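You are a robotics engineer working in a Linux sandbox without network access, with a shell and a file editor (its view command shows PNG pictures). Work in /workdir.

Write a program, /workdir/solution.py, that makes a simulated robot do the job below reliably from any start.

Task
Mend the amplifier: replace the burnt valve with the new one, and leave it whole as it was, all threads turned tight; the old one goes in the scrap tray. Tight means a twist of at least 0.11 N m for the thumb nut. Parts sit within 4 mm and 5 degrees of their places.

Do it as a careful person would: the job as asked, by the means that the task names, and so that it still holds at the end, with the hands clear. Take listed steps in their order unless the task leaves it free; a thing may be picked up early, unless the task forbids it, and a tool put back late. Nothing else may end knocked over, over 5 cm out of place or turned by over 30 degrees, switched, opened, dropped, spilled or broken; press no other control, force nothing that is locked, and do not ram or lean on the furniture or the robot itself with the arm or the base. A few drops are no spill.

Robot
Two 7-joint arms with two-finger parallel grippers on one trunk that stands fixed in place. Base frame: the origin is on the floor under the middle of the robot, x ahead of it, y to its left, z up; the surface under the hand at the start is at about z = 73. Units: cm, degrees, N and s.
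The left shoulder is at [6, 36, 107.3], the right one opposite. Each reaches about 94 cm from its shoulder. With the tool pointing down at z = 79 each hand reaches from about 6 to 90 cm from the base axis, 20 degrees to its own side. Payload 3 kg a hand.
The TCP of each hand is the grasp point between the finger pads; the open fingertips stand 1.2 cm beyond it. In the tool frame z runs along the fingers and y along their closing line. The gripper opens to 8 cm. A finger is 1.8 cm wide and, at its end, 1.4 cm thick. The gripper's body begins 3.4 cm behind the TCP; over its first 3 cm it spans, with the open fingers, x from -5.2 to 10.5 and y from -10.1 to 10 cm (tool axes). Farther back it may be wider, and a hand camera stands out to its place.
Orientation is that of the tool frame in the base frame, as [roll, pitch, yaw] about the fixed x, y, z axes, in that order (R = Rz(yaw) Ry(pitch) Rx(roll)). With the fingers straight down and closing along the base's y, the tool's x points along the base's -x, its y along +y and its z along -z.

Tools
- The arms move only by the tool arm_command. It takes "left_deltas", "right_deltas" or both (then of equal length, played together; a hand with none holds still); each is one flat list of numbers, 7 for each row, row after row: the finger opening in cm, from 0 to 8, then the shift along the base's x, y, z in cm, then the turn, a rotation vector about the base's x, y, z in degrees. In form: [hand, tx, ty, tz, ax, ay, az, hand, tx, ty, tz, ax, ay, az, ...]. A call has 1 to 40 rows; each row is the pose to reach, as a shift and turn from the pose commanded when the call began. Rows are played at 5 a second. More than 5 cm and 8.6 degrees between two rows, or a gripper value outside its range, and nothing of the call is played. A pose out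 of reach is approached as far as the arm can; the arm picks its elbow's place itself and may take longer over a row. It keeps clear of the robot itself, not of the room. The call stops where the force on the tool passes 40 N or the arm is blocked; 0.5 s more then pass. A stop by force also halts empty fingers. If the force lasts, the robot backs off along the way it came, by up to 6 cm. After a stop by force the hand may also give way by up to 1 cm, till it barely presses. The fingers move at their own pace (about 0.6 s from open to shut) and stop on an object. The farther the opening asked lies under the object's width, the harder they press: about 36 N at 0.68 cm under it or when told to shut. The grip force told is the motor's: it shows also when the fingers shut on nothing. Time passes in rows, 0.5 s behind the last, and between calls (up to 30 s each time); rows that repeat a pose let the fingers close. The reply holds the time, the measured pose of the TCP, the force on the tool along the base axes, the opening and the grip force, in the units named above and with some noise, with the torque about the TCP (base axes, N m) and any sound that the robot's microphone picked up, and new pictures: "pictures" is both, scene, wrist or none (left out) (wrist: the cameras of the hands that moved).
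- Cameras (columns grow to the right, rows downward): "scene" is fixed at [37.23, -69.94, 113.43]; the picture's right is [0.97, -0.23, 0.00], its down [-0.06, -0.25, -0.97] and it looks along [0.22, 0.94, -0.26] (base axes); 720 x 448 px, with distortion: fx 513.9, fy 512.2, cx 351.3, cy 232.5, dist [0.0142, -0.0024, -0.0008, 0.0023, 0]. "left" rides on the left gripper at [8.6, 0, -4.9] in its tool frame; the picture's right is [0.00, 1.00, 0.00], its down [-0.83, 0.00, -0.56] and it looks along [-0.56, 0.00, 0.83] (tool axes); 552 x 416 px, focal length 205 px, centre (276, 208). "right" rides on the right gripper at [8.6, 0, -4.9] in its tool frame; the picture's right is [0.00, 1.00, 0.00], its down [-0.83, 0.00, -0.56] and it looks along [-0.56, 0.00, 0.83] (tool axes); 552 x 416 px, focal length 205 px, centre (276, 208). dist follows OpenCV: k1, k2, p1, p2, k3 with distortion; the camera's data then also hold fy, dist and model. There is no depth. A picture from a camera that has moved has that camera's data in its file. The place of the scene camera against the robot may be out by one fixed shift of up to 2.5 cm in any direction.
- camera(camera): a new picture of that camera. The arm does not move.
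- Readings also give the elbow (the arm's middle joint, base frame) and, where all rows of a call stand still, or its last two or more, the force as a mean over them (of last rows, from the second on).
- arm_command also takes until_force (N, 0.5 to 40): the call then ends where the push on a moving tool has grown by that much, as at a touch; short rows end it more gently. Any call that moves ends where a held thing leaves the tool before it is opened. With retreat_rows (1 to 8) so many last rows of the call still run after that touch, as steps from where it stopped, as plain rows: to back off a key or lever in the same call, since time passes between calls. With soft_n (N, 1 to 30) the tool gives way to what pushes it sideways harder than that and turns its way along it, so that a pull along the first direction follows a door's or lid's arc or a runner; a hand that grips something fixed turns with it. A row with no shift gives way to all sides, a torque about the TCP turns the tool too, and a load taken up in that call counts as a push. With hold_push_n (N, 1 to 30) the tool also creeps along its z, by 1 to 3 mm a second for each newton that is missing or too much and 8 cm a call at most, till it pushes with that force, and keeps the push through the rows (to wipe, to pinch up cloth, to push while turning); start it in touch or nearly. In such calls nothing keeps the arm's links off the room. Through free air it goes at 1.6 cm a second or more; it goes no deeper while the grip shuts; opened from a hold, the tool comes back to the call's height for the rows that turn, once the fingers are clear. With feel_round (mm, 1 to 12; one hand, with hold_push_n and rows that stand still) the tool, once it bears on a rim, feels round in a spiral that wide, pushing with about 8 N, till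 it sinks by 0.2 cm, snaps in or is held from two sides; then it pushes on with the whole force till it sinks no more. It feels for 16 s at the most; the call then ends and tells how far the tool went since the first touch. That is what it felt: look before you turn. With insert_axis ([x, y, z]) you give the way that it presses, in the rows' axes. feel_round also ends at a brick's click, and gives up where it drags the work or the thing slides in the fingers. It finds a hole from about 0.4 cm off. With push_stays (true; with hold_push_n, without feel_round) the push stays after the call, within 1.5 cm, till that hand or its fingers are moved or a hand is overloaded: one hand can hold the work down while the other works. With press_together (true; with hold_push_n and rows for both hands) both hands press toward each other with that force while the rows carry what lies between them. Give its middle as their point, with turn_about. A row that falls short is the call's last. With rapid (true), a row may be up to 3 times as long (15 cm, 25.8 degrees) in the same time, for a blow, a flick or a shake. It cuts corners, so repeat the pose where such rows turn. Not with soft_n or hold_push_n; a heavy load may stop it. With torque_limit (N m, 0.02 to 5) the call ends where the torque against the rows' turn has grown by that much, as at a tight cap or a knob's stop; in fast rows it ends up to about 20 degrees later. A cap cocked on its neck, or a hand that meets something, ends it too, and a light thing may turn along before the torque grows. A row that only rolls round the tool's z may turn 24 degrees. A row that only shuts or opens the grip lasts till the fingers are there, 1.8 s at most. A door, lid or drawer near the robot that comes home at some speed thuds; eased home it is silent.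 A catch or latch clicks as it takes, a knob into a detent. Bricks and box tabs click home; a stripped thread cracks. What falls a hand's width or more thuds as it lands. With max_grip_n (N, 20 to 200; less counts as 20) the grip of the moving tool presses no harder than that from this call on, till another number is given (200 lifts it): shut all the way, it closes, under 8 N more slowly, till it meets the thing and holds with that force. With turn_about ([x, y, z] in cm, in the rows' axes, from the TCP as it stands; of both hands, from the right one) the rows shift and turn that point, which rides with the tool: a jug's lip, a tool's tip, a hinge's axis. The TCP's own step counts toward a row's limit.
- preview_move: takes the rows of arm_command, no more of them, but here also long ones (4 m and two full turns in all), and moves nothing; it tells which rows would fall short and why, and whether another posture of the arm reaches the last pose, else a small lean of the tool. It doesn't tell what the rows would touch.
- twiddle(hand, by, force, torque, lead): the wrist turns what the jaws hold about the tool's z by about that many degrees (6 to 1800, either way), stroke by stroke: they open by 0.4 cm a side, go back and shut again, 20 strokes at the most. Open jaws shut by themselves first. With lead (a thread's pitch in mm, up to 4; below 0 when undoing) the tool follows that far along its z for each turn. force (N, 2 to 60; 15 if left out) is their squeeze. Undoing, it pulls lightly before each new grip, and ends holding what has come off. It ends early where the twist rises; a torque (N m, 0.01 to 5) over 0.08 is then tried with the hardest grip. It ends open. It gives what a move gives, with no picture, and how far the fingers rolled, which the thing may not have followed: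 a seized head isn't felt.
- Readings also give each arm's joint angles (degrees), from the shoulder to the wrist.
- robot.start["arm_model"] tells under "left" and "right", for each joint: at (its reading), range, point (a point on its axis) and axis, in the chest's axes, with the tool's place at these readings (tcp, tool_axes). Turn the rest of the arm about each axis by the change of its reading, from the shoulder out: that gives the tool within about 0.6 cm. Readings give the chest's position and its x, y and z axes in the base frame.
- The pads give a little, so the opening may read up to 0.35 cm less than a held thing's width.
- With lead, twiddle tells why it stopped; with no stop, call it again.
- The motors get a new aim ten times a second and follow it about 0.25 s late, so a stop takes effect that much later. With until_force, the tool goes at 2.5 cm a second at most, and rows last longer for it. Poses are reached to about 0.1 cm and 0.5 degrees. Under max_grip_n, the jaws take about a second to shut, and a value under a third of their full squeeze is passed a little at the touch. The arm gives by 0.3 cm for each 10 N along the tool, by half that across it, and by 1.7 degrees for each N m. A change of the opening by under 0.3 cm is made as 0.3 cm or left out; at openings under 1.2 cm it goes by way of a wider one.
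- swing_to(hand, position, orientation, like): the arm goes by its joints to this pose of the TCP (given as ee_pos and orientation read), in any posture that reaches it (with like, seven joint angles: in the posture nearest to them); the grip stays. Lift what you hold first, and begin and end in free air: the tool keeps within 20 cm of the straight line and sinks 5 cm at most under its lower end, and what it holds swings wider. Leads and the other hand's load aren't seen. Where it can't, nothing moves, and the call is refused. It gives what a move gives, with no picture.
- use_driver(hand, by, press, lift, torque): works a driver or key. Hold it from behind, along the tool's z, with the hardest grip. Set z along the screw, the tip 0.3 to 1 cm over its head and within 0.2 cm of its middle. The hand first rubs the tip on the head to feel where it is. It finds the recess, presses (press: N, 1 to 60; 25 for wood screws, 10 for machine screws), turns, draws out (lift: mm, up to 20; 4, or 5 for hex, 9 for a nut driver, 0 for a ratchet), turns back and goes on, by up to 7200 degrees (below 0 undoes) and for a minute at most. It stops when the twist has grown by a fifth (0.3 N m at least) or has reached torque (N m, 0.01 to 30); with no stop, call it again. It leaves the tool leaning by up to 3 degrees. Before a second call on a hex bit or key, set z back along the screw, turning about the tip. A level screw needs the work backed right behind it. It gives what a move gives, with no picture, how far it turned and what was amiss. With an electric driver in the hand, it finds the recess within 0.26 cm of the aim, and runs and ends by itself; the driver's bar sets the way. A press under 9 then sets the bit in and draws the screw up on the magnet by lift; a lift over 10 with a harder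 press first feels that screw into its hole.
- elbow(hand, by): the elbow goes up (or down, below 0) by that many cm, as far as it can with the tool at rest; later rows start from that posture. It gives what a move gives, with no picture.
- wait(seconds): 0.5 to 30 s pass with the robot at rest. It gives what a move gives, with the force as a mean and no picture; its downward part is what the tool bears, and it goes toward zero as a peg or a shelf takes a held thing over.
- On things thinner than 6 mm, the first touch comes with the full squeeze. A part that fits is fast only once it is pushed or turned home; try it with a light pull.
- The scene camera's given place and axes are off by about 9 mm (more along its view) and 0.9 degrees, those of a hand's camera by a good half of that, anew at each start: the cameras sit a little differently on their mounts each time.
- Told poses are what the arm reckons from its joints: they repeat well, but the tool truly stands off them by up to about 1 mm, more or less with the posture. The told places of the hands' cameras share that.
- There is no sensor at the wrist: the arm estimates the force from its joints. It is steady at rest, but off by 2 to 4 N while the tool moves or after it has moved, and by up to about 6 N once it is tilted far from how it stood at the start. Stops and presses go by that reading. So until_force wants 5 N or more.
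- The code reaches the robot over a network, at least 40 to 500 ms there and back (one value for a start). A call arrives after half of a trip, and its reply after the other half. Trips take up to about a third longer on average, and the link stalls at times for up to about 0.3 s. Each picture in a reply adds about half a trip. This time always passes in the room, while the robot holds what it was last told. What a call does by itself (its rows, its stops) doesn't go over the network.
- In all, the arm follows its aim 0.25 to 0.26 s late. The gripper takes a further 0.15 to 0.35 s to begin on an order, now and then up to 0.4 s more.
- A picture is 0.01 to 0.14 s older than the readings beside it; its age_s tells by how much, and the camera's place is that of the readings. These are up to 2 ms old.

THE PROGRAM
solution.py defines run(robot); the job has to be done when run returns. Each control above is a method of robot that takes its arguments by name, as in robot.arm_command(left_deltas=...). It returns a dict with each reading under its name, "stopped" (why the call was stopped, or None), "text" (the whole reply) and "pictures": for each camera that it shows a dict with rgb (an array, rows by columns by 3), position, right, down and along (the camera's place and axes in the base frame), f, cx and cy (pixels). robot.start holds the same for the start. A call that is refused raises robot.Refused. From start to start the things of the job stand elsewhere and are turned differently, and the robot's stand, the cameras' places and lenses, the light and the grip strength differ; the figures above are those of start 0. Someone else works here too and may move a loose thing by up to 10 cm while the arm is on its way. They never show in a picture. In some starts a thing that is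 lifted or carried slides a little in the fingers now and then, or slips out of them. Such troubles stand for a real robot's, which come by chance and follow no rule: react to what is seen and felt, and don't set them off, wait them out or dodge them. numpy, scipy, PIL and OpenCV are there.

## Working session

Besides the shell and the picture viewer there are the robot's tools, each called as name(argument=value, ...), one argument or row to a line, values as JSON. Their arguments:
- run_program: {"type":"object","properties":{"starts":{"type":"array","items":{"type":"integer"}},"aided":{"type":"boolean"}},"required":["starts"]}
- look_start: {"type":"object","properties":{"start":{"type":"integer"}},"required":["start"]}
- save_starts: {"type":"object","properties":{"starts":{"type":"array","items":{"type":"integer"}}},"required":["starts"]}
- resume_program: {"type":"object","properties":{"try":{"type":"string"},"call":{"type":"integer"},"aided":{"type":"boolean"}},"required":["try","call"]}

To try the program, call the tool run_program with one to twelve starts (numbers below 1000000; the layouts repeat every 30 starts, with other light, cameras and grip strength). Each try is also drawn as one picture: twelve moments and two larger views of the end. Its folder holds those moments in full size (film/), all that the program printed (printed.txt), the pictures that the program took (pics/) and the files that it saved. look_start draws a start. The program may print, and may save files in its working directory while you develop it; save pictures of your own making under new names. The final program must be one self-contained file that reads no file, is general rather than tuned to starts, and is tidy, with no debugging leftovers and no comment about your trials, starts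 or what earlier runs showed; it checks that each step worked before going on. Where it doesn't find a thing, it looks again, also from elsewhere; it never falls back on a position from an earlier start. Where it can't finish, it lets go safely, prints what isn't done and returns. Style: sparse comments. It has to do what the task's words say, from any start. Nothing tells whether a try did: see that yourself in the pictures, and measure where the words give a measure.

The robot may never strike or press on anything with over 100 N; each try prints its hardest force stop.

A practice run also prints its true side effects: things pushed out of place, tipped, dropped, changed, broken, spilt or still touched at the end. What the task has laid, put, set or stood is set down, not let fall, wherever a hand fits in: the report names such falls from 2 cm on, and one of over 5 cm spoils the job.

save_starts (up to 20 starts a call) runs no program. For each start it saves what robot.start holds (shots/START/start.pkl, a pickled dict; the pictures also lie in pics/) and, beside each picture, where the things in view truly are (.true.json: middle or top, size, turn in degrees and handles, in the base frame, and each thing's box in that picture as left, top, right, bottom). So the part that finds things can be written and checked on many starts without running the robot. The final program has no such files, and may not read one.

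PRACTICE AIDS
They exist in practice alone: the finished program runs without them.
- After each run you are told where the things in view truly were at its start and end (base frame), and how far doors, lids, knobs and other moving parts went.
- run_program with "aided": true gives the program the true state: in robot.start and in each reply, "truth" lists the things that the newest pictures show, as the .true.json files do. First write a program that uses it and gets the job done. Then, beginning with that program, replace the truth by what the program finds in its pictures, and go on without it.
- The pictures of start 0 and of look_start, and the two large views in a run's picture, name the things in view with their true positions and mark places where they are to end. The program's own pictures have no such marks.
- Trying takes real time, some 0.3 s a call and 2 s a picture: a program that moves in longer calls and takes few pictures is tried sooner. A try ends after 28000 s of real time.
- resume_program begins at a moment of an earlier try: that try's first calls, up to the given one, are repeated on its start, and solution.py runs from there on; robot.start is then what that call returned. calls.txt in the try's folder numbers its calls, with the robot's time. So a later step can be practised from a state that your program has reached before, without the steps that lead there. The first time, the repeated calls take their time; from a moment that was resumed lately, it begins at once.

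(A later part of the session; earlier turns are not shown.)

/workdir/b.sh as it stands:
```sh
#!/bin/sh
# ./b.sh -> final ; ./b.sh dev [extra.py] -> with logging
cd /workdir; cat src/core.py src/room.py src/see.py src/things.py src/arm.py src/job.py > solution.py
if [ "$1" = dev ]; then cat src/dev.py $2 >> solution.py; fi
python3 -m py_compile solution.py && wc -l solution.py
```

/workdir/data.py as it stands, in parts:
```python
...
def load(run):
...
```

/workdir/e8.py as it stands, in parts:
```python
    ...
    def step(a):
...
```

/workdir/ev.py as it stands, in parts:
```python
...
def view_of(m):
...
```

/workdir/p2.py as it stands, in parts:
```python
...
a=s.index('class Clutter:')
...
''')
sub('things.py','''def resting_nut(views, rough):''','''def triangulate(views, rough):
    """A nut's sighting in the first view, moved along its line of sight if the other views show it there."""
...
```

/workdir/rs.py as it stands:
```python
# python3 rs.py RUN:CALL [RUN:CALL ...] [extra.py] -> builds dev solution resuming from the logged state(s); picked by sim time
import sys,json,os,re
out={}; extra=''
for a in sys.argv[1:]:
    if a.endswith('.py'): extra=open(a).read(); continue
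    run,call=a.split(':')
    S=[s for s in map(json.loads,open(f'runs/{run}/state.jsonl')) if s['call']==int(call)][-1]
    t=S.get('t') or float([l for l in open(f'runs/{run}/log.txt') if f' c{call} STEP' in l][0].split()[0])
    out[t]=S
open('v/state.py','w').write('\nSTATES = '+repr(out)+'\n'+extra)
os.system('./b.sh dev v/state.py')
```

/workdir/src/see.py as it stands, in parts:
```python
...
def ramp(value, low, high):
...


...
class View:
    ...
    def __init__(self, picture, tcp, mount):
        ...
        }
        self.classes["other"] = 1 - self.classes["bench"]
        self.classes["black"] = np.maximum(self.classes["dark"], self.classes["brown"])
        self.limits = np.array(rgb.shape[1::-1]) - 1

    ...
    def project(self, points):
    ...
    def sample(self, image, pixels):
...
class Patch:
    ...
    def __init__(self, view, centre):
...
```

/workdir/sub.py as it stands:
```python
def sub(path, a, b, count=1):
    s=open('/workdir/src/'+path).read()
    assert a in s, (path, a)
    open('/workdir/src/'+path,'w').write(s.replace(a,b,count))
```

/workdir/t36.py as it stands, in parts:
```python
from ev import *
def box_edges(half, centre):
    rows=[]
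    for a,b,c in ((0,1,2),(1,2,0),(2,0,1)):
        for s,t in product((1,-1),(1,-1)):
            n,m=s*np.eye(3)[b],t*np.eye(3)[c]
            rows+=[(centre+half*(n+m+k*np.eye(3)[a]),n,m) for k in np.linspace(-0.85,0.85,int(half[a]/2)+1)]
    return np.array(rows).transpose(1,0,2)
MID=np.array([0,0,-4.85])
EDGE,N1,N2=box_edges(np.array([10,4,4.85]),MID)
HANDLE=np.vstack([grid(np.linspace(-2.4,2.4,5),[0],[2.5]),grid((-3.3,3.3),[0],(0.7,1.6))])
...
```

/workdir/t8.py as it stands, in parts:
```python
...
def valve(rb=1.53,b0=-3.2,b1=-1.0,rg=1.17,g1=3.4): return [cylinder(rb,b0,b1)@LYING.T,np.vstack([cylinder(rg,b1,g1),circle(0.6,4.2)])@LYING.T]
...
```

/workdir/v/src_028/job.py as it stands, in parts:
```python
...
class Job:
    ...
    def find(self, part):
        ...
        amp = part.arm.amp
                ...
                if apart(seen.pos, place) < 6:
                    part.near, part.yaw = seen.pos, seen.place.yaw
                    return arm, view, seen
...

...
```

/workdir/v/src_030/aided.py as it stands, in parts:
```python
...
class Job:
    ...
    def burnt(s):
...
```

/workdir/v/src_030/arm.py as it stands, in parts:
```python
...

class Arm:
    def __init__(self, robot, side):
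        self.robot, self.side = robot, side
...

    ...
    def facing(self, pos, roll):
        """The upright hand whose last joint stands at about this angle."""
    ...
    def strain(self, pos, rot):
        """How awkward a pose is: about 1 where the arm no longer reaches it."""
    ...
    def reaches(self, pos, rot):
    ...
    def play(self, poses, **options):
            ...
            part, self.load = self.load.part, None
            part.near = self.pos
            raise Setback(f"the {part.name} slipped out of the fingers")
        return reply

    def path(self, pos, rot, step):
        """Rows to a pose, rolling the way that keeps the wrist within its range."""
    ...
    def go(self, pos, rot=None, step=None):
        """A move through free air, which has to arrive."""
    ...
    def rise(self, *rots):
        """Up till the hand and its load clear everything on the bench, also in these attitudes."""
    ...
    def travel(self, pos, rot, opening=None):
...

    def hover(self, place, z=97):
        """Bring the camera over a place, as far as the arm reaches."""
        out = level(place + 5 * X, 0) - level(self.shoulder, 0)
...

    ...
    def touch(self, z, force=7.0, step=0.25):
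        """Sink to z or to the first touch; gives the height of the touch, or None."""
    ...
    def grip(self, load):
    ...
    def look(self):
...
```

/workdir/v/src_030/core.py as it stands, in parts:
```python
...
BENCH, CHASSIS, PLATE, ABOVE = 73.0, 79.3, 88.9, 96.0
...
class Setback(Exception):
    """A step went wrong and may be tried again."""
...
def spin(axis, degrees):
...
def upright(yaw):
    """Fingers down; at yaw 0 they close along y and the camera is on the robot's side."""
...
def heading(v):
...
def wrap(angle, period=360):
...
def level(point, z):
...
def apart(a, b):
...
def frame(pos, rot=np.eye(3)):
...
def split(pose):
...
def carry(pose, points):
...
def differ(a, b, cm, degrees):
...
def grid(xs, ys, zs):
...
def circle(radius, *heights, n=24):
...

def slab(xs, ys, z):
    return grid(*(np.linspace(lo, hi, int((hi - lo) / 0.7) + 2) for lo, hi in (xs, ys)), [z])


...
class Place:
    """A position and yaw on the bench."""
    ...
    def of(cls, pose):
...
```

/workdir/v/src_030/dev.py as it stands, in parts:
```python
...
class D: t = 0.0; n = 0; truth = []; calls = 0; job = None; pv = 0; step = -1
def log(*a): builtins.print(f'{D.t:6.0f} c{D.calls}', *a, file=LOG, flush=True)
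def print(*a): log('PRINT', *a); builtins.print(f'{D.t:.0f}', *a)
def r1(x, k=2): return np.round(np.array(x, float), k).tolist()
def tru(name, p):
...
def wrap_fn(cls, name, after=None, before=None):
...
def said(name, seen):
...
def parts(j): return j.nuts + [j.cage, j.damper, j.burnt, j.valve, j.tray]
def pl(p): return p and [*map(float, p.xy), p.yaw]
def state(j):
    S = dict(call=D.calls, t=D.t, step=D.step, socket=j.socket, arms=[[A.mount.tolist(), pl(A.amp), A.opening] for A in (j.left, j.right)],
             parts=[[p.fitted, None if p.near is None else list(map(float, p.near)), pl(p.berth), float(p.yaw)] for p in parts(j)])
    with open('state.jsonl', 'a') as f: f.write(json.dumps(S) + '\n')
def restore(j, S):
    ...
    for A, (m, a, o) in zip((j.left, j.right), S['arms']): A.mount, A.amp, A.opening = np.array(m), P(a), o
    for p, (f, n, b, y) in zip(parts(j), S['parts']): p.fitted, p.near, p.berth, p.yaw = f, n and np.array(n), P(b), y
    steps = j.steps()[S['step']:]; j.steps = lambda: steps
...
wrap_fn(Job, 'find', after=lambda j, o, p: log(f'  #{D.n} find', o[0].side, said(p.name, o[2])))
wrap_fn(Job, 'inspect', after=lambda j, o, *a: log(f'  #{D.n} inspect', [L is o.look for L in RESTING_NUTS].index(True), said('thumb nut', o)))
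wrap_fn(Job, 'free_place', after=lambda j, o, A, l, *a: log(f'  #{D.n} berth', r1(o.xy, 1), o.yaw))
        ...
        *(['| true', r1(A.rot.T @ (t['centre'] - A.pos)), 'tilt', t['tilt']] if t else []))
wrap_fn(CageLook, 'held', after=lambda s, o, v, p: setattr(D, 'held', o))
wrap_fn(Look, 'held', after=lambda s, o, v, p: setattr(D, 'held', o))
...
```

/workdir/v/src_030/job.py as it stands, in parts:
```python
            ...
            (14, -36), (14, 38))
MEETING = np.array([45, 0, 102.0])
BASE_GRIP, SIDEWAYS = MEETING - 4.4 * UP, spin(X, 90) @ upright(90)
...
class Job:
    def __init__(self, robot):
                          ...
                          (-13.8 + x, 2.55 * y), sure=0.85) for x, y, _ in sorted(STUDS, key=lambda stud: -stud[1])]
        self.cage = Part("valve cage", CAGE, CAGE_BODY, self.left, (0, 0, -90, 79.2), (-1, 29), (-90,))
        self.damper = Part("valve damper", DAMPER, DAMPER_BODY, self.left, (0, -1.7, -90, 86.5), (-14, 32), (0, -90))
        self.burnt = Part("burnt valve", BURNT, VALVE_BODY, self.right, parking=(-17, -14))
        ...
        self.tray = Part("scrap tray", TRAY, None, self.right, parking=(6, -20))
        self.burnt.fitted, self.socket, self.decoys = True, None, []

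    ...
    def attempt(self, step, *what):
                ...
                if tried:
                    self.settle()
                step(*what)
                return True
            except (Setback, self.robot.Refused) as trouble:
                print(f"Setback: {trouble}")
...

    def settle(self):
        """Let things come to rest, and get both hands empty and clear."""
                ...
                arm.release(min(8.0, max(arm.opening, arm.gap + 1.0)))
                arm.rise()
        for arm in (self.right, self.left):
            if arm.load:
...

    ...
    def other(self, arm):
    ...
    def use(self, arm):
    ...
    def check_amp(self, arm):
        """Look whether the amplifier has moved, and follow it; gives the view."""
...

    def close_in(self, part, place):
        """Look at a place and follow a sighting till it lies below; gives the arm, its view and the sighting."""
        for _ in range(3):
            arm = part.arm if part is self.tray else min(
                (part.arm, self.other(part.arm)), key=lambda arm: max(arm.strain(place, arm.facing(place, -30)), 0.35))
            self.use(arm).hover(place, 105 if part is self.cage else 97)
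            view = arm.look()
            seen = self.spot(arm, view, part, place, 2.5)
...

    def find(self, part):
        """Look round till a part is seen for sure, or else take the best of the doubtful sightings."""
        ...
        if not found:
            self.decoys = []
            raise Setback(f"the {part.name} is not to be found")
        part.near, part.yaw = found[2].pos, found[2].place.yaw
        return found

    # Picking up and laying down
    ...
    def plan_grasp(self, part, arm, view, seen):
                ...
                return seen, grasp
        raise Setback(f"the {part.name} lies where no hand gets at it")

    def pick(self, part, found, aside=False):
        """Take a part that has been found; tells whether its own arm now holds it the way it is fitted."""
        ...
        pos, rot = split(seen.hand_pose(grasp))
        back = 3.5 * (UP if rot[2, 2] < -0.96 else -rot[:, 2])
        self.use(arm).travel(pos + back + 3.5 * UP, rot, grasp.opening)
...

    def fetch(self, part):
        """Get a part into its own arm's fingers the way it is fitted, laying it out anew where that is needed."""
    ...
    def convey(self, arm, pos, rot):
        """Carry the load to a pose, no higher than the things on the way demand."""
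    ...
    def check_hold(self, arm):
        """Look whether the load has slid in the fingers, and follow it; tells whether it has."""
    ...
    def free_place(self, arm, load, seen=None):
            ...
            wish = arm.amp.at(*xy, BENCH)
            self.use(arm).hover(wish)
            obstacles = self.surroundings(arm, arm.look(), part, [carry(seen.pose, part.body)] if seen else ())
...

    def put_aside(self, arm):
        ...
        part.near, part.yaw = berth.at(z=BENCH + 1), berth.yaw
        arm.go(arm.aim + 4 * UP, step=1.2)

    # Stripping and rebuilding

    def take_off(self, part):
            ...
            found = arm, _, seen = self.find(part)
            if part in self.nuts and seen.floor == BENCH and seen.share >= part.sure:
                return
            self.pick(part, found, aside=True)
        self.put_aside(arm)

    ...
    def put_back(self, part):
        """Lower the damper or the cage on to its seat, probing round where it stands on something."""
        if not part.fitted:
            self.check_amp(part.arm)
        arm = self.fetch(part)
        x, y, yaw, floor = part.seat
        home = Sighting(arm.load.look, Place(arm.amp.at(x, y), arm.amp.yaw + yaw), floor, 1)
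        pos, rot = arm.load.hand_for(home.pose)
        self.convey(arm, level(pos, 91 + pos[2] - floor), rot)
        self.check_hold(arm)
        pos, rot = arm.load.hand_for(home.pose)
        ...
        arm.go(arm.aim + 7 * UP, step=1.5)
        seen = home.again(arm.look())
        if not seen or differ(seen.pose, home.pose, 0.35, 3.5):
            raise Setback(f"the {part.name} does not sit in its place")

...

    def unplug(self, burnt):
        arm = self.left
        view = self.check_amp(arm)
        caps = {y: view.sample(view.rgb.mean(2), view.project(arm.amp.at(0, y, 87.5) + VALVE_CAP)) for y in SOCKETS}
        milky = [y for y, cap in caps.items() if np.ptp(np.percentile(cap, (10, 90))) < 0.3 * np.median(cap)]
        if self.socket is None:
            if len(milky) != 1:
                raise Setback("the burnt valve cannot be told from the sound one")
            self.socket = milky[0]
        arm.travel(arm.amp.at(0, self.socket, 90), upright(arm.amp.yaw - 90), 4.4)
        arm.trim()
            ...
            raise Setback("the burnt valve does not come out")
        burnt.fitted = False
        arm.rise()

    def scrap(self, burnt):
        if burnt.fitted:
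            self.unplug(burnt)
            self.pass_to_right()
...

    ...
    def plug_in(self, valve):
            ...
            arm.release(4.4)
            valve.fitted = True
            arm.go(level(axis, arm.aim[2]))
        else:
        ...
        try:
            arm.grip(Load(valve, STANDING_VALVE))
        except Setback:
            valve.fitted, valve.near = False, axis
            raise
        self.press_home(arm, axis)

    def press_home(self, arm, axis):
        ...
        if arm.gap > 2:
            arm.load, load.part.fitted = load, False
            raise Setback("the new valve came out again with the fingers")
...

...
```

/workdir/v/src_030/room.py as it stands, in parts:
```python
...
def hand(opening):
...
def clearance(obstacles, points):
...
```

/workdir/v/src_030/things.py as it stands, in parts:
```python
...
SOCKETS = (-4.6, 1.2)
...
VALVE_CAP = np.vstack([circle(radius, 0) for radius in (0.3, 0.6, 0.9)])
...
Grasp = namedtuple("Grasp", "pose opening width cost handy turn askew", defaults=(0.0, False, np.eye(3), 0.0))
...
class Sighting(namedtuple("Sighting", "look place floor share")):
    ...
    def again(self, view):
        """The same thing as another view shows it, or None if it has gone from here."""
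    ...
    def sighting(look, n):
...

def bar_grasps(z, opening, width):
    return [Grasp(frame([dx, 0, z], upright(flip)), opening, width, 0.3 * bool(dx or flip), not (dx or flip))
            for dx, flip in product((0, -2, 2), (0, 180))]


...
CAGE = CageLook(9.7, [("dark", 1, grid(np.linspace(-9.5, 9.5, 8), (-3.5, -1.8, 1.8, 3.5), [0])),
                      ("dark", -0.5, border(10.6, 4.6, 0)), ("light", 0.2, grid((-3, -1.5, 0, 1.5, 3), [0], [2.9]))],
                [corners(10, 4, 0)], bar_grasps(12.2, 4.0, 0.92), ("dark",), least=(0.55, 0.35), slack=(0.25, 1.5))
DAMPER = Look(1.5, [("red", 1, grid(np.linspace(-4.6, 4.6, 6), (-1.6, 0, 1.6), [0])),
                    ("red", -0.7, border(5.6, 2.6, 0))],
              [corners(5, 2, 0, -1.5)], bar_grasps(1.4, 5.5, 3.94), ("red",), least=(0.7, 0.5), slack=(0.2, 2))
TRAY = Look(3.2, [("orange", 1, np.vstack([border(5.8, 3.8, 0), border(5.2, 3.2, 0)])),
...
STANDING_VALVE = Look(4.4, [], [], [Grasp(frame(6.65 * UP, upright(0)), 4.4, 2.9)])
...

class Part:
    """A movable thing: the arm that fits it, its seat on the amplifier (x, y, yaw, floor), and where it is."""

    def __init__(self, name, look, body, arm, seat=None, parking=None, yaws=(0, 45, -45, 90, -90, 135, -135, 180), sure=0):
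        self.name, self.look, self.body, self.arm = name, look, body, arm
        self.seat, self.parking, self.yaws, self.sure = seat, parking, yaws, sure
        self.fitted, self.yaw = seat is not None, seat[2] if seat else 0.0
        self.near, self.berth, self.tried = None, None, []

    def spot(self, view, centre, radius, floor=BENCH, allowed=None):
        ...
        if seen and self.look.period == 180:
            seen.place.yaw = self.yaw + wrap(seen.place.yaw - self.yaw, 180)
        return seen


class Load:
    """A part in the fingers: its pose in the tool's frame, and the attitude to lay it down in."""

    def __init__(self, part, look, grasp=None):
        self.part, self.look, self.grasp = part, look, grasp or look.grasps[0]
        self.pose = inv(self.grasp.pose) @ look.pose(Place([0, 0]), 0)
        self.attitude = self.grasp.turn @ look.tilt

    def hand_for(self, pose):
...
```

```bash
cd /workdir && python3 - <<'E'
from sub import sub
sub('see.py','''        self.classes["other"] = 1 - self.classes["bench"]
''','''        self.classes["other"] = 1 - self.classes["bench"]
        self.classes["thin"] = self.classes["grey"] * ramp(cv2.morphologyEx(val, cv2.MORPH_TOPHAT, np.ones((17, 17))), 15, 50)
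''')
sub('core.py','''def slab(''','''def box_edges(half, centre):
    """Points along the edges of a box, and the normals of the two faces that meet at each."""
    rows = [(centre + half * (s * one + t * two + k * along), s * one, t * two)
            for along, one, two in ((X, Y, UP), (Y, UP, X), (UP, X, Y)) for s, t in product((1, -1), repeat=2)
            for k in np.linspace(-0.85, 0.85, int(half @ along / 2) + 1)]
    return np.array(rows).transpose(1, 0, 2)


def slab(''')
sub('things.py','''def bar_grasps(z, opening, width):
    return [Grasp(frame([dx, 0, z], upright(flip)), opening, width, 0.3 * bool(dx or flip), not (dx or flip))
            for dx, flip in product((0, -2, 2), (0, 180))]
''','''def bar_grasps(z, opening, width, offsets):
    return [Grasp(frame([dx, 0, z], upright(flip)), opening, width, 0.3 * bool(dx or flip), not (dx or flip))
            for dx, flip in product(offsets, (0, 180))]
''')
sub('things.py','bar_grasps(12.2, 4.0, 0.92), ("dark",), least=(0.55, 0.35), slack=(0.25, 1.5))','bar_grasps(12.2, 4.0, 0.92, [0]), ("dark",), least=(0.55, 0.35), slack=(0.25, 1.5))')
sub('things.py','bar_grasps(1.4, 5.5, 3.94), ("red",), least=(0.7, 0.5), slack=(0.2, 2))','bar_grasps(1.4, 5.5, 3.94, (0, -2, 2, -4, 4)), ("red",),\n              least=(0.7, 0.5), slack=(0.2, 2))')
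sub('things.py','''class Part:
''','''CAGE_MIDDLE, BAR = -4.85 * UP, 2.5 * UP
EDGES, *FACES = box_edges(np.array([10, 4, 4.85]), CAGE_MIDDLE)
HANDLE = np.vstack([BAR + grid(np.linspace(-2.4, 2.4, 5), [0], [0]), grid((-3.3, 3.3), [0], (0.7, 1.6))])
FRAMEWORK = np.vstack([EDGES - 0.3 * sum(FACES), grid((-7, -2, 2, 7), (-2, 2), [0])])


def cage_likeness(view, positions, rots):
    """How well the view shows the cage's framework, outline and handle, for each of many poses."""
    def shows(name, points):
        return view.shows(name, positions[:, None] + points @ rots.transpose(0, 2, 1))

    eye = np.einsum("nji,nj->ni", rots, view.origin - positions)
    rim = np.not_equal(*(eye @ normals.T > (EDGES * normals).sum(1) for normals in FACES))
    beyond = (shows("dark", EDGES + 0.4 * sum(FACES)) * rim).sum(1) / np.maximum(rim.sum(1), 1)
    return 0.7 * shows("dark", FRAMEWORK).mean(1) + 0.3 * shows("thin", HANDLE).mean(1) - 0.5 * beyond


def cage_anyhow(views, centre, radius, n=40000):
    """A sighting of the cage in whatever attitude: the best of many guesses, each improved by trial."""
    rng = np.random.default_rng()
    askew, brood = rng.random(n) < 0.5, 1
    angles = rng.choice((0, 90), n) + askew * rng.normal(0, 25, n), askew * rng.normal(0, 30, n), rng.uniform(0, 360, n)
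    turns = Rotation.from_euler("xyz", np.column_stack(angles), degrees=True)
    positions = centre + rng.uniform(-radius, radius, (n, 3)) - turns.apply(CAGE_MIDDLE)
    positions[:, 2] = BENCH - (CAGE_BODY @ turns.as_matrix()[:, 2].T).min(0) + askew * rng.uniform(-5, 17, n).clip(0)
    for size in 2.5 * 0.8 ** np.arange(18):
        rots = turns.as_matrix()
        sunk = BENCH - 0.3 - positions[:, 2] - (CAGE_BODY @ rots[:, 2].T).min(0)
        scores = np.mean([cage_likeness(view, positions, rots) for view in views], 0) - sunk.clip(0)
        best = scores.reshape(-1, brood).argmax(1) + np.arange(0, len(scores), brood)
        best = best[np.argsort(-scores[best])[:int(100 * size) + 5]]
        pose, brood = frame(positions[best[0]], rots[best[0]]), 6000 // len(best)
        parents = np.repeat(best, brood)
        steps = np.tile(np.linspace(0, size, brood), len(best))[:, None] * rng.normal(size=(len(parents), 6))
        positions, turns = positions[parents] + steps[:, :3], Rotation.from_rotvec(0.12 * steps[:, 3:]) * turns[parents]
    place = Place.of(pose)
    level_ones = (Sighting(CAGE, place, floor, scores.max()) for floor in (BENCH, 79.2))
    return next((seen for seen in level_ones if not differ(seen.pose, pose, 0.5, 4)),
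                Sighting(TumbledCage.at(inv(place.pose(BENCH)) @ pose), place, BENCH, scores.max()))


class TumbledCage(Look):
    @classmethod
    def at(cls, pose):
        """The cage in this pose above its place, with pinches all round the bar of its handle."""
        tilt, grasps = pose[:3, :3], []
        for (lean, opening), side, flip in product(((0, 4), (25, 4), (45, 2.6), (60, 2), (70, 1.9)), (1, -1), (0, 180)):
            hold = pose @ frame(BAR, spin(X, side * lean)) @ frame(0.004 * lean * UP, upright(flip))
            grasps.append(Grasp(hold, opening, 0.92, 0.005 * lean + 1.5 * (1 + hold[2, 2]), turn=tilt.T))
        marks = [("thin", 1, HANDLE @ tilt.T), ("dark", 1, FRAMEWORK @ tilt.T)]
        return cls(pose[2, 3], marks, [], grasps, tilt=tilt, step=0.3, least=(0.5, 0), slack=(1, 5))

    def held(self, view, pose):
        """The held cage's pose after it has swung about its bar."""
        poses = np.array([pose @ frame(BAR, spin(X, swing)) @ frame(-BAR) for swing in range(-90, 91, 3)])
        return poses[cage_likeness(view, poses[:, :3, 3], poses[:, :3, :3]).argmax()]


class Part:
''')
sub('things.py','''        self.near, self.berth, self.tried = None, None, []
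''','''        self.near, self.berth, self.tried, self.astray = None, None, [], False
''')
sub('arm.py','''            part.near = self.pos
''','''            part.near, part.astray = self.pos, True
''')
sub('arm.py','''    def hover(self, place, z=97):
''','''    def hover(self, place, z):
''')
sub('arm.py','''class Arm:
''','''def way_out(rot):
    return UP if rot[2, 2] < -0.96 else -rot[:, 2]


class Arm:
''')
J='job.py'
sub(J,'(0, 0, -90, 79.2), (-1, 29), (-90,))','(0, 0, -90, 79.2), (-1, 29),\n                         (-90, 90, 0, 180), lookout=106)')
sub('things.py','''    def __init__(self, name, look, body, arm, seat=None, parking=None, yaws=(0, 45, -45, 90, -90, 135, -135, 180), sure=0):
        self.name, self.look, self.body, self.arm = name, look, body, arm
        self.seat, self.parking, self.yaws, self.sure = seat, parking, yaws, sure
''','''    def __init__(self, name, look, body, arm, seat=None, parking=None, yaws=(0, 45, -45, 90, -90, 135, -135, 180),
                 sure=0, lookout=97):
        self.name, self.look, self.body, self.arm = name, look, body, arm
        self.seat, self.parking, self.yaws, self.sure, self.lookout = seat, parking, yaws, sure, lookout
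''')
sub(J,'''                    self.settle()
                step(*what)''','''                    self.settle()
                if self.cage.astray and step != self.finish:
                    self.stand_cage()
                step(*what)''')
sub(J,'''    def close_in(self, part, place):
        """Look at a place and follow a sighting till it lies below; gives the arm, its view and the sighting."""
        for _ in range(3):
            arm = part.arm if part is self.tray else min(
                (part.arm, self.other(part.arm)), key=lambda arm: max(arm.strain(place, arm.facing(place, -30)), 0.35))
            self.use(arm).hover(place, 105 if part is self.cage else 97)
''','''    def arm_for(self, part, place):
        arms = [part.arm] + [self.other(part.arm)] * (part is not self.tray)
        return self.use(min(arms, key=lambda arm: max(arm.strain(place, arm.facing(place, -30)), 0.35)))

    def close_in(self, part, place):
        """Look at a place and follow a sighting till it lies below; gives the arm, its view and the sighting."""
        for _ in range(3):
            arm = self.arm_for(part, place)
            arm.hover(place, part.lookout)
''')
sub(J,'''            self.decoys = []
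            raise Setback(f"the {part.name} is not to be found")
        part.near, part.yaw = found[2].pos, found[2].place.yaw
        return found
''','''            self.decoys, part.astray = [], True
            raise Setback(f"the {part.name} is not to be found")
        part.near, part.yaw = found[2].pos, found[2].place.yaw
        return found

    def find_fallen_cage(self):
        """Look from three sides at one place after another, and then at the cage itself."""
        cage, amp = self.cage, self.cage.arm.amp
        places = [amp.at() if cage.near is None else cage.near, *(amp.at(*xy) for xy in FALL_LOOKOUTS)]
        for _ in range(len(places) + 2):
            place = places.pop(0)
            arm, views = self.arm_for(cage, place), []
            for roll in (-120, 80, -20):
                arm.hover(place, cage.lookout, arm.facing(place, roll))
                views.append(arm.look())
            seen = cage_anyhow(views, place, 24)
            if seen.share > 0.7 and apart(seen.pos, place) < 10:
                cage.near, cage.yaw = seen.pos, wrap(seen.place.yaw + 90, 180) - 90
                return arm, views[-1], seen
            places = [seen.pos, *places] if seen.share > 0.6 else [*places, place]
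        raise Setback("the valve cage is not to be found")
''')
sub(J,'''MEETING = ''','''FALL_LOOKOUTS = ((0, 14), (4, 42), (-16, 20), (-12, -12), (8, -18))
MEETING = ''')
sub('arm.py','''    def hover(self, place, z):
        """Bring the camera over a place, as far as the arm reaches."""
        out = level(place + 5 * X, 0) - level(self.shoulder, 0)
        self.travel(level(self.shoulder, z) + out * np.clip(norm(out), 40, 75) / norm(out), upright(0), 8.0)
''','''    def hover(self, place, z, rot=None):
        """Bring the camera over a place, or beside it if the hand is turned, as far as the arm reaches."""
        out = level(place + (5 * X if rot is None else 3 * rot[:, 0]), 0) - level(self.shoulder, 0)
        out *= np.clip(norm(out), 40, 75) / norm(out)
        self.travel(level(self.shoulder, z) + out, upright(0) if rot is None else rot, 8.0)
''')
sub(J,'self.use(arm).hover(wish)','self.use(arm).hover(wish, part.lookout)')
sub(J,'''        raise Setback(f"the {part.name} lies where no hand gets at it")
''','''        self.drag_clear(part, arm, seen, obstacles)
        raise Setback(f"the {part.name} lay where no hand could grasp it")

    def drag_clear(self, part, arm, seen, obstacles):
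        """Press on a part with shut fingers and draw it away from the tall things that hem it in."""
        body, blocks = carry(seen.pose, part.body), self.blocks(arm, part)
        top, footprint = level(body.mean(0), body[:, 2].max() + 1.2), body * [1, 1, 0] + BENCH * UP

        def room(shift, rot):
            return min(clearance(obstacles, carry(frame(top + t * shift, rot), hand(0))) for t in (0, 0.5, 1))

        def merit(way):
            shift, rot = way
            return (10 * min(room(*way), 0.3) - 10 * arm.strain(top + shift, rot) + clearance(blocks, footprint + shift)
                    + sum(min(clearance(obstacles, footprint + t * shift), 0.5) for t in (0.3, 0.6, 1)) * 3)

        shift, rot = max(product(circle(5, 0, n=12), map(upright, range(0, 360, 15))), key=merit)
        if room(shift, rot) > 0:
            self.use(arm).travel(top + 2 * UP, rot, 0.1)
            if arm.touch(top[2] - 0.6) is not None:
                arm.play(arm.path(arm.aim + shift, rot, 0.4), hold_push_n=7)
                part.near = seen.pos + shift
''')
sub(J,'back = 3.5 * (UP if rot[2, 2] < -0.96 else -rot[:, 2])','back = 3.5 * way_out(rot)')
sub(J,'''        arm.go(arm.aim + 4 * UP, step=1.2)

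    # Stripping''','''        arm.go(arm.aim + 4 * way_out(rot), step=1.2)

    def stand_cage(self):
        """Find the cage after a mishap and, if it has tumbled, stand it on the bench."""
        cage = self.cage
        found = arm, _, seen = self.find_fallen_cage()
        cage.fitted = seen.floor != BENCH
        if seen.look is not CAGE:
            self.pick(cage, found, aside=True)
            arm.go(level(arm.aim, max(arm.aim[2], 88)), step=1.0)
            self.check_hold(arm)
            self.put_aside(arm)
        elif not cage.fitted:
            cage.berth = seen.place
        cage.astray = False

    # Stripping''')
sub(J,'''            if part in self.nuts and seen.floor == BENCH and seen.share >= part.sure:
                return
''','''            if seen.floor == BENCH and seen.share >= part.sure:
                part.fitted = False
                return
''')
sub(J,'''        if not part.fitted:
            self.check_amp(part.arm)
        arm = self.fetch(part)
        x, y, yaw, floor = part.seat
        home = Sighting(arm.load.look, Place(arm.amp.at(x, y), arm.amp.yaw + yaw), floor, 1)
        pos, rot = arm.load.hand_for(home.pose)
        self.convey(arm, level(pos, 91 + pos[2] - floor), rot)
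''','''        view = self.check_amp(part.arm)
        if part.sits(view):
            part.fitted = True
            return
        if part is self.cage and not part.fitted and not self.damper.sits(view):
            self.put_back(self.damper)
        arm, home = self.fetch(part), part.home()
        pos, rot = arm.load.hand_for(home.pose)
        self.convey(arm, level(pos, 91 + pos[2] - home.floor), rot)
''')
sub(J,'''        seen = home.again(arm.look())
        if not seen or differ(seen.pose, home.pose, 0.35, 3.5):
            raise''','''        if not part.sits(arm.look()):
            part.astray = True
            raise''')
sub('things.py','''            seen.place.yaw = self.yaw + wrap(seen.place.yaw - self.yaw, 180)
        return seen
''','''            seen.place.yaw = self.yaw + wrap(seen.place.yaw - self.yaw, 180)
        return seen

    def home(self):
        (x, y, yaw, floor), amp = self.seat, self.arm.amp
        return Sighting(self.look, Place(amp.at(x, y), amp.yaw + yaw), floor, 1)

    def sits(self, view):
        seen = self.home().again(view)
        return bool(seen) and not differ(seen.pose, self.home().pose, 0.35, 3.5)
''')
E
cat > t39.py <<'E'
from ev import *
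import glob
rows={}
for run in sorted(glob.glob('runs/028_*')+glob.glob('runs/029_*')):
    try: M=load(run)
    except Exception as e: print(run,e); continue
    for m in M:
        if not m['tag'].startswith('check_amp') : continue
        k=m['tag'].split('<')[1]
        if k in('unscrew','screw_on'): continue
        v=view_of(m); amp=Place(m['amp'],m['amp'][2])
        class A: pass
        A.amp=amp
        cage=Part('c',CAGE,None,A,(0,0,-90,79.2)); damper=Part('d',DAMPER,None,A,(0,-1.7,-90,86.5))
        pts=lambda y: amp.at(0,y)+grid([-1.2],(-0.7,0,0.7),(80.6,81.3,82))
        b=[round(float(v.shows('black',pts(y)).mean()),2) for y in SOCKETS]
        rows.setdefault((k,m['fitted'][-1]),[]).append((run[5:]+':'+str(m['n']),int(cage.sits(v)),int(damper.sits(v)),*b))
for k,r in rows.items():
    print(k); print('  ',' '.join(f'{a[9:]}={c}{d}/{e}' for a,c,d,e,f in r))
E
python3 t39.py
```

```text
('take_off', True)
   11:15=10/0.98 11:19=10/1.0 11:23=00/1.0 11:27=00/1.0 11:31=00/1.0 12:15=10/1.0 12:19=10/1.0 12:23=00/1.0 12:27=10/1.0 12:31=00/1.0 13:15=00/1.0 2:15=10/1.0 2:19=00/1.0 2:23=00/1.0 2:27=00/1.0 2:31=00/1.0 4:15=00/1.0 4:19=00/0.99 4:23=10/1.0 4:27=10/1.0 4:31=10/1.0 5:15=10/1.0 5:19=10/1.0 5:23=10/1.0 5:27=00/1.0 5:42=10/1.0 6:15=10/1.0 6:19=10/0.99 6:23=00/0.98 6:27=00/0.99 6:31=00/1.0 7:15=00/1.0 7:19=00/1.0 7:23=00/1.0 7:27=00/1.0 7:31=10/1.0 8:15=00/1.0 8:19=00/0.99 8:23=10/0.98 8:27=00/0.97 8:31=10/1.0 9:15=10/0.9 9:19=10/0.89 9:23=10/1.0 9:27=00/1.0 9:38=10/1.0 14:27=00/1.0 15:27=00/1.0 16:27=00/0.96 17:27=00/0.98 18:27=10/1.0 20:27=00/1.0 21:27=00/1.0 22:27=00/1.0
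('take_off', False)
   11:37=01/0.99 12:37=01/0.98 2:37=01/0.99 4:37=01/0.98 5:48=01/0.92 6:37=01/0.93 7:37=01/0.99 8:37=01/0.99 9:44=01/0.94 14:32=01/0.98 15:32=01/0.89 16:32=01/0.87 17:32=01/0.86 18:32=01/0.87 20:32=01/0.92 21:32=01/0.96 22:36=01/0.97
('unplug', False)
   11:43=00/0.96 12:43=00/0.99 2:43=00/0.94 4:43=00/0.95 5:54=00/0.94 6:43=00/0.9 7:43=00/0.93 8:43=00/0.9 9:50=00/0.92 14:37=00/0.98 15:37=00/1.0 16:37=00/0.96 17:37=00/0.95 18:37=00/0.92 20:37=00/0.96 21:37=00/0.99 22:41=00/0.85
('plug_in', False)
   11:47=00/0.12 12:47=00/0.21 2:47=00/0.18 2:51=00/0.24 4:47=00/0.17 5:58=00/0.28 6:47=00/0.04 7:47=00/0.19 8:47=00/0.17 9:54=00/0.16 14:41=00/0.2 15:41=00/0.28 16:41=00/0.19 17:41=00/0.17 18:41=00/0.23 20:41=00/0.23 21:41=00/0.29 22:45=00/0.19
('put_back', False)
   11:56=00/0.98 11:62=01/0.99 12:60=00/0.96 12:66=01/0.92 2:59=00/0.97 2:65=01/0.98 4:52=00/0.97 4:58=01/0.86 4:62=01/0.87 4:66=01/0.85 4:69=01/0.84 4:72=01/0.84 4:75=01/0.89 4:78=01/0.91 5:63=00/1.0 5:69=01/0.98 5:73=01/0.98 5:80=01/1.0 5:84=01/0.97 5:87=01/0.96 5:91=01/0.98 5:95=01/0.99 6:55=00/0.95 6:59=00/0.99 6:66=01/0.98 7:56=00/0.93 7:62=01/0.98 8:51=00/0.84 8:57=01/0.92 8:60=01/0.89 8:71=00/0.0 8:75=00/0.0 9:58=00/0.93 9:64=01/0.94 9:68=01/0.89 14:50=00/0.99 14:56=01/0.98 15:45=00/0.93 15:51=01/0.87 16:50=00/0.83 16:56=01/0.89 17:51=00/0.84 17:57=01/0.8 18:46=00/0.91 18:52=01/0.91 20:54=00/0.99 20:60=01/0.96 21:46=00/1.0 21:52=01/1.0 22:49=00/1.0 22:55=01/0.98
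```

```bash
cd /workdir && python3 - <<'E'
from sub import sub
J='job.py'
sub(J,'''        if part.sits(view):
            part.fitted = True
            return
''','''        if part.fitted and part.at_home(self.find(part)[2]):
            return
''')
sub(J,'not self.damper.sits(view):','not self.damper.at_home(self.damper.home().again(view)):')
sub(J,'if not part.sits(arm.look()):','if not part.at_home(home.again(arm.look())):')
sub('things.py','''        return Sighting(self.look, Place(amp.at(x, y), amp.yaw + yaw), floor, 1)

    def sits(self, view):
        seen = self.home().again(view)
''','''        return Sighting(self.look, Place(amp.at(x, y), amp.yaw + yaw), floor, 1)

    def at_home(self, seen):
''')
sub(J,'(-90, 90, 0, 180), lookout','(-90, -45, 0, 45), lookout')
sub('things.py','def cage_anyhow(views, centre, radius, n=40000):','def cage_anyhow(views, centre, radius, yaw, n=40000):')
sub('things.py','''    place = Place.of(pose)
    level_ones''','''    pose = pose @ frame(0, spin(UP, 180 * (abs(wrap(heading(pose[:, 0]) - yaw)) > 90)))
    place = Place.of(pose)
    level_ones''')
sub(J,'cage_anyhow(views, place, 24)','cage_anyhow(views, place, 24, cage.yaw)')
sub(J,'seen.pos, wrap(seen.place.yaw + 90, 180) - 90','seen.pos, seen.place.yaw')
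sub(J,'''    def unplug(self, burnt):
        arm = self.left
        view = self.check_amp(arm)
        caps = {y: view.sample(view.rgb.mean(2), view.project(arm.amp.at(0, y, 87.5) + VALVE_CAP)) for y in SOCKETS}
        milky = [y for y, cap in caps.items() if np.ptp(np.percentile(cap, (10, 90))) < 0.3 * np.median(cap)]
        if self.socket is None:
            if len(milky) != 1:
                raise Setback("the burnt valve cannot be told from the sound one")
            self.socket = milky[0]
        arm.travel''','''    def socket_taken(self):
        """Look whether a valve stands in the burnt one's socket, which is first told by that valve's milky cap."""
        view, amp = self.check_amp(self.left), self.left.amp
        if self.socket is None:
            caps = {y: view.sample(view.rgb.mean(2), view.project(amp.at(0, y, 87.5) + VALVE_CAP)) for y in SOCKETS}
            milky = [y for y, cap in caps.items() if np.ptp(np.percentile(cap, (10, 90))) < 0.3 * np.median(cap)]
            if len(milky) != 1:
                raise Setback("the burnt valve cannot be told from the sound one")
            self.socket = milky[0]
        return view.shows("black", amp.at(0, self.socket) + VALVE_FOOT).mean() > 0.55

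    def unplug(self, burnt):
        arm = self.left
        arm.travel''')
sub(J,'''        burnt.fitted = False
        arm.rise()
''','''        arm.rise()
''')
sub(J,'''        if burnt.fitted:
            self.unplug''','''        if self.socket_taken():
            self.unplug''')
sub(J,'self.burnt.fitted, self.socket, self.decoys = True, None, []','self.socket, self.decoys = None, []')
sub(J,'''        arm = self.left
        self.check_amp(arm)
        axis, rot = arm.amp.at(0, self.socket), upright(arm.amp.yaw - 90)
        if not valve.fitted:
''','''        arm, taken = self.left, self.socket_taken()
        axis, rot = arm.amp.at(0, self.socket), upright(arm.amp.yaw - 90)
        if not taken:
''')
sub(J,'''            valve.fitted = True
            arm.go(level(axis, arm.aim[2]))''','''            valve.near = axis
            arm.go(level(axis, arm.aim[2]))''')
sub(J,'''        try:
            arm.grip(Load(valve, STANDING_VALVE))
        except Setback:
            valve.fitted, valve.near = False, axis
            raise
''','''        arm.grip(Load(valve, STANDING_VALVE))
''')
sub(J,'arm.load, load.part.fitted = load, False','arm.load = load')
sub('things.py','LYING = ','VALVE_FOOT = grid([-1.2], (-0.7, 0, 0.7), (80.6, 81.3, 82))\nLYING = ')
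E
grep -n "fitted" src/job.py | cut -c1-150; grep -h "find left CAGE\|find right CAGE" runs/02[89]*/log.txt runs/030*/log.txt | awk '{print $10, $14}' | sort | uniq -c | tr '\n' ';'
```

```text
116:        marks = stud_marks(self.nuts, self.cage.fitted)
119:            rough, _ = search(view, CAGED_AMP if self.cage.fitted else OPEN_AMP, amp.at(), 13, 0.6,
136:                   for nut in self.nuts for half in [1.0 if nut.fitted else 0.3]]
137:        if self.cage.fitted:
150:        others = [arm.amp.at(*nut.seat[:2], 89.8) if nut.fitted else nut.near for nut in self.nuts if nut is not part]
157:                ok = {BENCH: ~on_amp, CHASSIS: on_amp & ~(on_plate & self.cage.fitted)}.get(floor, on_plate)
192:        first = amp.at(*part.seat[:2]) if part.fitted else amp.at(*part.parking) if part.near is None else part.near
283:        """Take a part that has been found; tells whether its own arm now holds it the way it is fitted."""
299:        part.fitted, part.berth, part.tried = False, berth, []
304:        """Get a part into its own arm's fingers the way it is fitted, laying it out anew where that is needed."""
387:        cage.fitted = seen.floor != BENCH
393:        elif not cage.fitted:
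401:        if part.fitted and part in self.nuts:
405:            if part.fitted:
409:                part.fitted = False
420:            nut.fitted, nut.near = False, axis
432:        nut.fitted = False
437:        if part.fitted and part.at_home(self.find(part)[2]):
439:        if part is self.cage and not part.fitted and not self.damper.at_home(self.damper.home().again(view)):
457:        part.fitted, part.yaw = True, home.place.yaw
467:        if nut.fitted:
482:            nut.fitted = False
506:        nut.fitted, nut.near = True, level(axis, PLATE + 1)
      1 yaw ;     64 yaw |;
```

```bash
cd /workdir && python3 - <<'E'
from sub import sub
sub('dev.py',"pl(p.berth), float(p.yaw)] for p in parts(j)])","pl(p.berth), float(p.yaw), p.astray] for p in parts(j)])")
sub('dev.py',"for p, (f, n, b, y) in zip(parts(j), S['parts']): p.fitted, p.near, p.berth, p.yaw = f, n and np.array(n), P(b), y","for p, (f, n, b, y, *a) in zip(parts(j), S['parts']): p.fitted, p.near, p.berth, p.yaw, p.astray = f, n and np.array(n), P(b), y, a[0] if a else p is j.cage and 'ASTRAY' in globals()")
sub('dev.py',"wrap_fn(Job, 'inspect',","wrap_fn(Job, 'find_fallen_cage', after=lambda j, o: log(f'  #{D.n} fallen', o[0].side, said('valve cage', o[2]), 'tilt', r1(o[2].pose[:3, 2])))\nwrap_fn(Job, 'drag_clear', after=lambda j, o, p, A, *a: log('  dragged', p.name, r1(A.pos), r1(p.near)))\nwrap_fn(Job, 'inspect',")
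sub('dev.py',"wrap_fn(CageLook, 'held',","wrap_fn(TumbledCage, 'held', after=lambda s, o, v, p: (setattr(D, 'held', o), log('  swing', r1(Rotation.from_matrix((inv(p) @ o)[:3, :3]).as_rotvec(degrees=True)), 'up', r1(o[:3, 2]), r1(cage_likeness(v, o[None, :3, 3], o[None, :3, :3])))))\nwrap_fn(CageLook, 'held',")
E
for r in 030_start0 030_start23 030_start24 030_start27 030_start28 030_start25 028_start4 028_start5; do echo $r $(python3 -c "
import json
print([(s['call'],s['step']) for s in map(json.loads,open('runs/$r/state.jsonl'))][-9:])"); done
cat > e12.py <<'E'
ASTRAY = 1
def experiment(robot):
    job = Job(robot)
    job.settle()
    for s in job.steps()[:1]:
        job.attempt(*s[1:])
    job.left.hover(job.cage.near, 106); job.left.look(); log(tru('valve cage', job.cage.near))
E
grep -n "PRINT\|thud" runs/028_start4/log.txt runs/028_start5/log.txt | head -20 | cut -c1-150
```

```text
030_start0 [(0, 0), (15, 1), (30, 2), (62, 3), (97, 4), (132, 5), (166, 6), (187, 6)]
030_start23 [(0, 0), (15, 1), (30, 2), (62, 3), (97, 4), (132, 5), (166, 6), (187, 6), (205, 6)]
030_start24 [(0, 0), (15, 1), (30, 2), (62, 3), (97, 4), (129, 4), (143, 5), (176, 6), (198, 6)]
030_start27 [(0, 0), (15, 1), (30, 2), (64, 3), (99, 4), (134, 5), (169, 6), (191, 6)]
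030_start28 [(134, 5), (168, 6), (190, 7), (213, 7), (230, 7), (235, 7), (240, 7), (245, 7), (250, 7)]
030_start25 [(96, 4), (129, 4), (131, 5), (164, 6), (186, 7), (204, 7), (221, 7), (244, 8), (258, 8)]
028_start4 [(304, 11), (323, 11), (337, 11), (349, 11), (361, 11), (373, 11), (385, 11), (393, 12), (397, 12)]
028_start5 [(361, 11), (380, 11), (403, 11), (417, 11), (429, 11), (447, 11), (461, 11), (469, 12), (473, 12)]
runs/028_start4/log.txt:87:   743 c320    ['heard: thud']
runs/028_start4/log.txt:89:   743 c320 PRINT Setback: the valve cage slipped out of the fingers
runs/028_start4/log.txt:93:   763 c333 PRINT Setback: the valve cage is no longer where it was seen
runs/028_start4/log.txt:97:   782 c345 PRINT Setback: the valve cage is no longer where it was seen
runs/028_start4/log.txt:101:   800 c357 PRINT Setback: the valve cage is no longer where it was seen
runs/028_start4/log.txt:105:   819 c369 PRINT Setback: the valve cage is no longer where it was seen
runs/028_start4/log.txt:109:   838 c381 PRINT Setback: the valve cage is no longer where it was seen
runs/028_start4/log.txt:113:   858 c393 PRINT Setback: the valve cage is no longer where it was seen
runs/028_start4/log.txt:115:   870 c398 PRINT Not done: put the cage back; turn a thumb nut tight; turn a thumb nut tight; turn a thumb nut tight; tur
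runs/028_start5/log.txt:33:   432 c154 PRINT Setback: the thumb nut slipped out of the fingers
runs/028_start5/log.txt:40:   468 c178 PRINT Setback: the thumb nut slipped out of the fingers
runs/028_start5/log.txt:102:   820 c377    ['heard: thud']
runs/028_start5/log.txt:104:   820 c377 PRINT Setback: the valve cage slipped out of the fingers
runs/028_start5/log.txt:110:   851 c399 PRINT Setback: the fingers did not get hold of the valve cage
runs/028_start5/log.txt:115:   870 c413 PRINT Setback: the valve cage is no longer where it was seen
runs/028_start5/log.txt:119:   888 c425 PRINT Setback: the valve cage is no longer where it was seen
runs/028_start5/log.txt:125:   914 c443 PRINT Setback: the fingers did not get hold of the valve cage
runs/028_start5/log.txt:130:   933 c457 PRINT Setback: the valve cage is no longer where it was seen
runs/028_start5/log.txt:134:   951 c469 PRINT Setback: the valve cage is no longer where it was seen
runs/028_start5/log.txt:136:   961 c474 PRINT Not done: put the cage back; turn a thumb nut tight; turn a thumb nut tight; turn a thumb nut tight; tur
```

```bash
cd /workdir && python3 rs.py 030_start0:187 030_start23:205 030_start24:198 030_start27:191 030_start28:213 028_start4:323 028_start5:380 e12.py && grep -o "'t': [0-9.]*" v/state.py
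```

```text
1725 solution.py
't': 462.3
't': 502.1
't': 473.0
't': 475.9
't': 537.1
't': 749.7
't': 825.8
```

resume_program(
  try="030_start23",
  call=205,
  aided=true,
)

```text
start 23: the program ran to its end; ended at 576 s after 48 calls; force stops 0; side effects: none; picture: runs/031_start23/film.png
truly, at the start (base frame, cm): valve cage middle [63.6, -1.0, 85.5], turned -90.0 degrees; valve middle [63.6, 0.2, 83.3], turned -90.0 degrees; valve middle [51.2, 9.5, 74.6], turned 114.0 degrees; thumb nut middle [60.8, 7.8, 89.5], turned -90.0 degrees; thumb nut middle [66.4, 7.8, 89.5], turned -90.0 degrees; thumb nut middle [60.8, -9.8, 89.5], turned -90.0 degrees; thumb nut middle [66.4, -9.8, 89.5], turned -90.0 degrees; burnt valve middle [63.6, -5.6, 83.3], turned -90.0 degrees; scrap top [73.3, -24.0, 73.4], turned -90.0 degrees; valve amp middle [66.2, -1.0, 81.4], turned -90.0 degrees; valve holder middle [60.3, -22.5, 73.9], turned -90.0 degrees
truly, at the end (base frame, cm): valve damper middle [63.6, -2.7, 87.3], turned -90.0 degrees; valve cage middle [61.3, 26.4, 79.3], turned -90.0 degrees; valve middle [63.6, 0.2, 83.3], turned -90.0 degrees; valve middle [51.2, 9.5, 74.6], turned 114.0 degrees; thumb nut middle [52.6, 21.4, 73.6], turned -81.0 degrees; thumb nut middle [46.9, -23.4, 73.6], turned -80.0 degrees; thumb nut middle [52.6, -23.4, 73.6], turned -72.0 degrees; burnt valve middle [63.6, -5.6, 83.3], turned -90.0 degrees; scrap top [73.3, -24.0, 73.4], turned -90.0 degrees; jack box middle [64.7, 44.8, 73.9], turned -87.0 degrees; open-coil pickup middle [61.8, -44.5, 74.2], turned -87.0 degrees; saddle box middle [57.1, 45.0, 73.8], turned -94.0 degrees; covered pickup middle [61.8, -37.3, 74.2], turned -94.0 degrees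; valve amp middle [66.1, -1.0, 81.4], turned -90.0 degrees; pin box middle [64.9, 54.2, 73.8], turned -96.0 degrees; pick tin middle [57.3, 54.5, 73.8], turned -85.0 degrees
truly, parts that move: brown parts box right front ear turns from 90 (shut) to 0 (open) degrees: -0 at the start, -0 to -0 on the way, -0 at the end; brown parts box right side turns from 90 (shut) to 0 (open) degrees: 0 at the start, 0 to 0 on the way, 0 at the end
```

```bash
cd /workdir; cut -c1-230 runs/031_start23/log.txt; python3 data.py 031_start23 4 0.75 3 7 8 9 10 11 12 13 2>&1 | tail -1
```

```text
   508 c208 STEP 6 valve cage
   536 c220   #6 fallen left ? [76.2, 22.06, 77.12] yaw -6.3 share 0.85 | err [0.3, 3.36] z 77.0 yaw -6.0 tilt 90 tilt [0.11, 0.99, 0.03]
   536 c221    preview every row is in reach ['every row is in reach', 'pictures', 'stopped', 'text', 'truth']
   540 c224    preview left hand would fall short: row 9 (row 9: joint 2, 5 at its end (1 is at the shoulder); short by 8.5 cm and 1.0 degrees; no clear posture reaches the last pose from here; it does with the tool turned by [0.0
   540 c225    preview left hand would fall short: row 9 (row 9: joint 2, 5 at its end (1 is at the shoulder); short by 8.5 cm and 1.0 degrees; no clear posture reaches the last pose from here; it does with the tool turned by [0.0
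   540 c226    preview left hand would fall short: row 9 (row 9: joint 2, 5 at its end (1 is at the shoulder); short by 7.4 cm and 1.0 degrees; another posture of the arm reaches the last pose) 
   540 c227    preview left hand would fall short: row 9 (row 9: joint 2, 5 at its end (1 is at the shoulder); short by 8.3 cm and 1.0 degrees; no clear posture reaches the last pose from here; it does with the tool turned by [0.0
   540 c229    preview left hand would fall short: row 9 (row 9: joint 2, 5 at its end (1 is at the shoulder); short by 7.3 cm and 1.0 degrees; no clear posture reaches the last pose from here; it does with the tool turned by [0.0
   540 c230    preview left hand would fall short: row 9 (row 9: joint 2, 5 at its end (1 is at the shoulder); short by 8.0 cm and 1.0 degrees; no clear posture reaches the last pose from here; it does with the tool turned by [0.0
   540 c231    preview left hand would fall short: row 9 (row 9: joint 2, 5 at its end (1 is at the shoulder); short by 7.0 cm and 1.0 degrees; another posture of the arm reaches the last pose) 
   540 c232    preview left hand would fall short: row 9 (row 9: joint 2, 5 at its end (1 is at the shoulder); short by 7.3 cm and 1.0 degrees; no clear posture reaches the last pose from here; it does with the tool turned by [0.0
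   540 c232   #7 berth [61.2, 26.5] -90.0
   544 c235   #8 again ? [76.2, 22.06, 77.12] yaw -6.3 share 0.85 | err [23.6, 0.66] z 73.6 yaw -81.0 tilt 0
   546 c237   #9 again ? [76.2, 22.06, 77.12] yaw -6.3 share 0.85 | err [23.6, 0.66] z 73.6 yaw -81.0 tilt 0
   550 c239   grip left valve cage 0.96 [76.47, 24.57, 77.47] ([-0.0, 2.6, 4.5], 'z', [-0.02, -0.32, -0.95], 'turn', 88)
   554 c242   swing [54.0, -0.0, 0.0] up [0.05, 0.56, 0.83] [0.72]
   554 c242   #10 hold SLID pose [-0.0, -0.69, 2.68] -0.0 now ([-0.0, -0.69, 2.68], -0.0) | true [-0.12, -1.46, 5.85] tilt 34
   566 c246    stop left [61.15, 26.41, 85.36] touch
   574 c251   #11 find left CAGE [61.33, 26.44, 82.7] yaw -90.1 share 0.95 | err [0.03, 0.04] z 79.3 yaw -90.0 tilt 0
   575 c253 {'name': 'valve cage', 'centre': [61.3, 26.4, 79.3], 'size': [20.0, 8.0, 12.7], 'yaw': -90.0, 'tilt': 0, 'foot_top_z': [73.0, 85.7]}
   575 c253 END cpu 6
KeyError: 13
```

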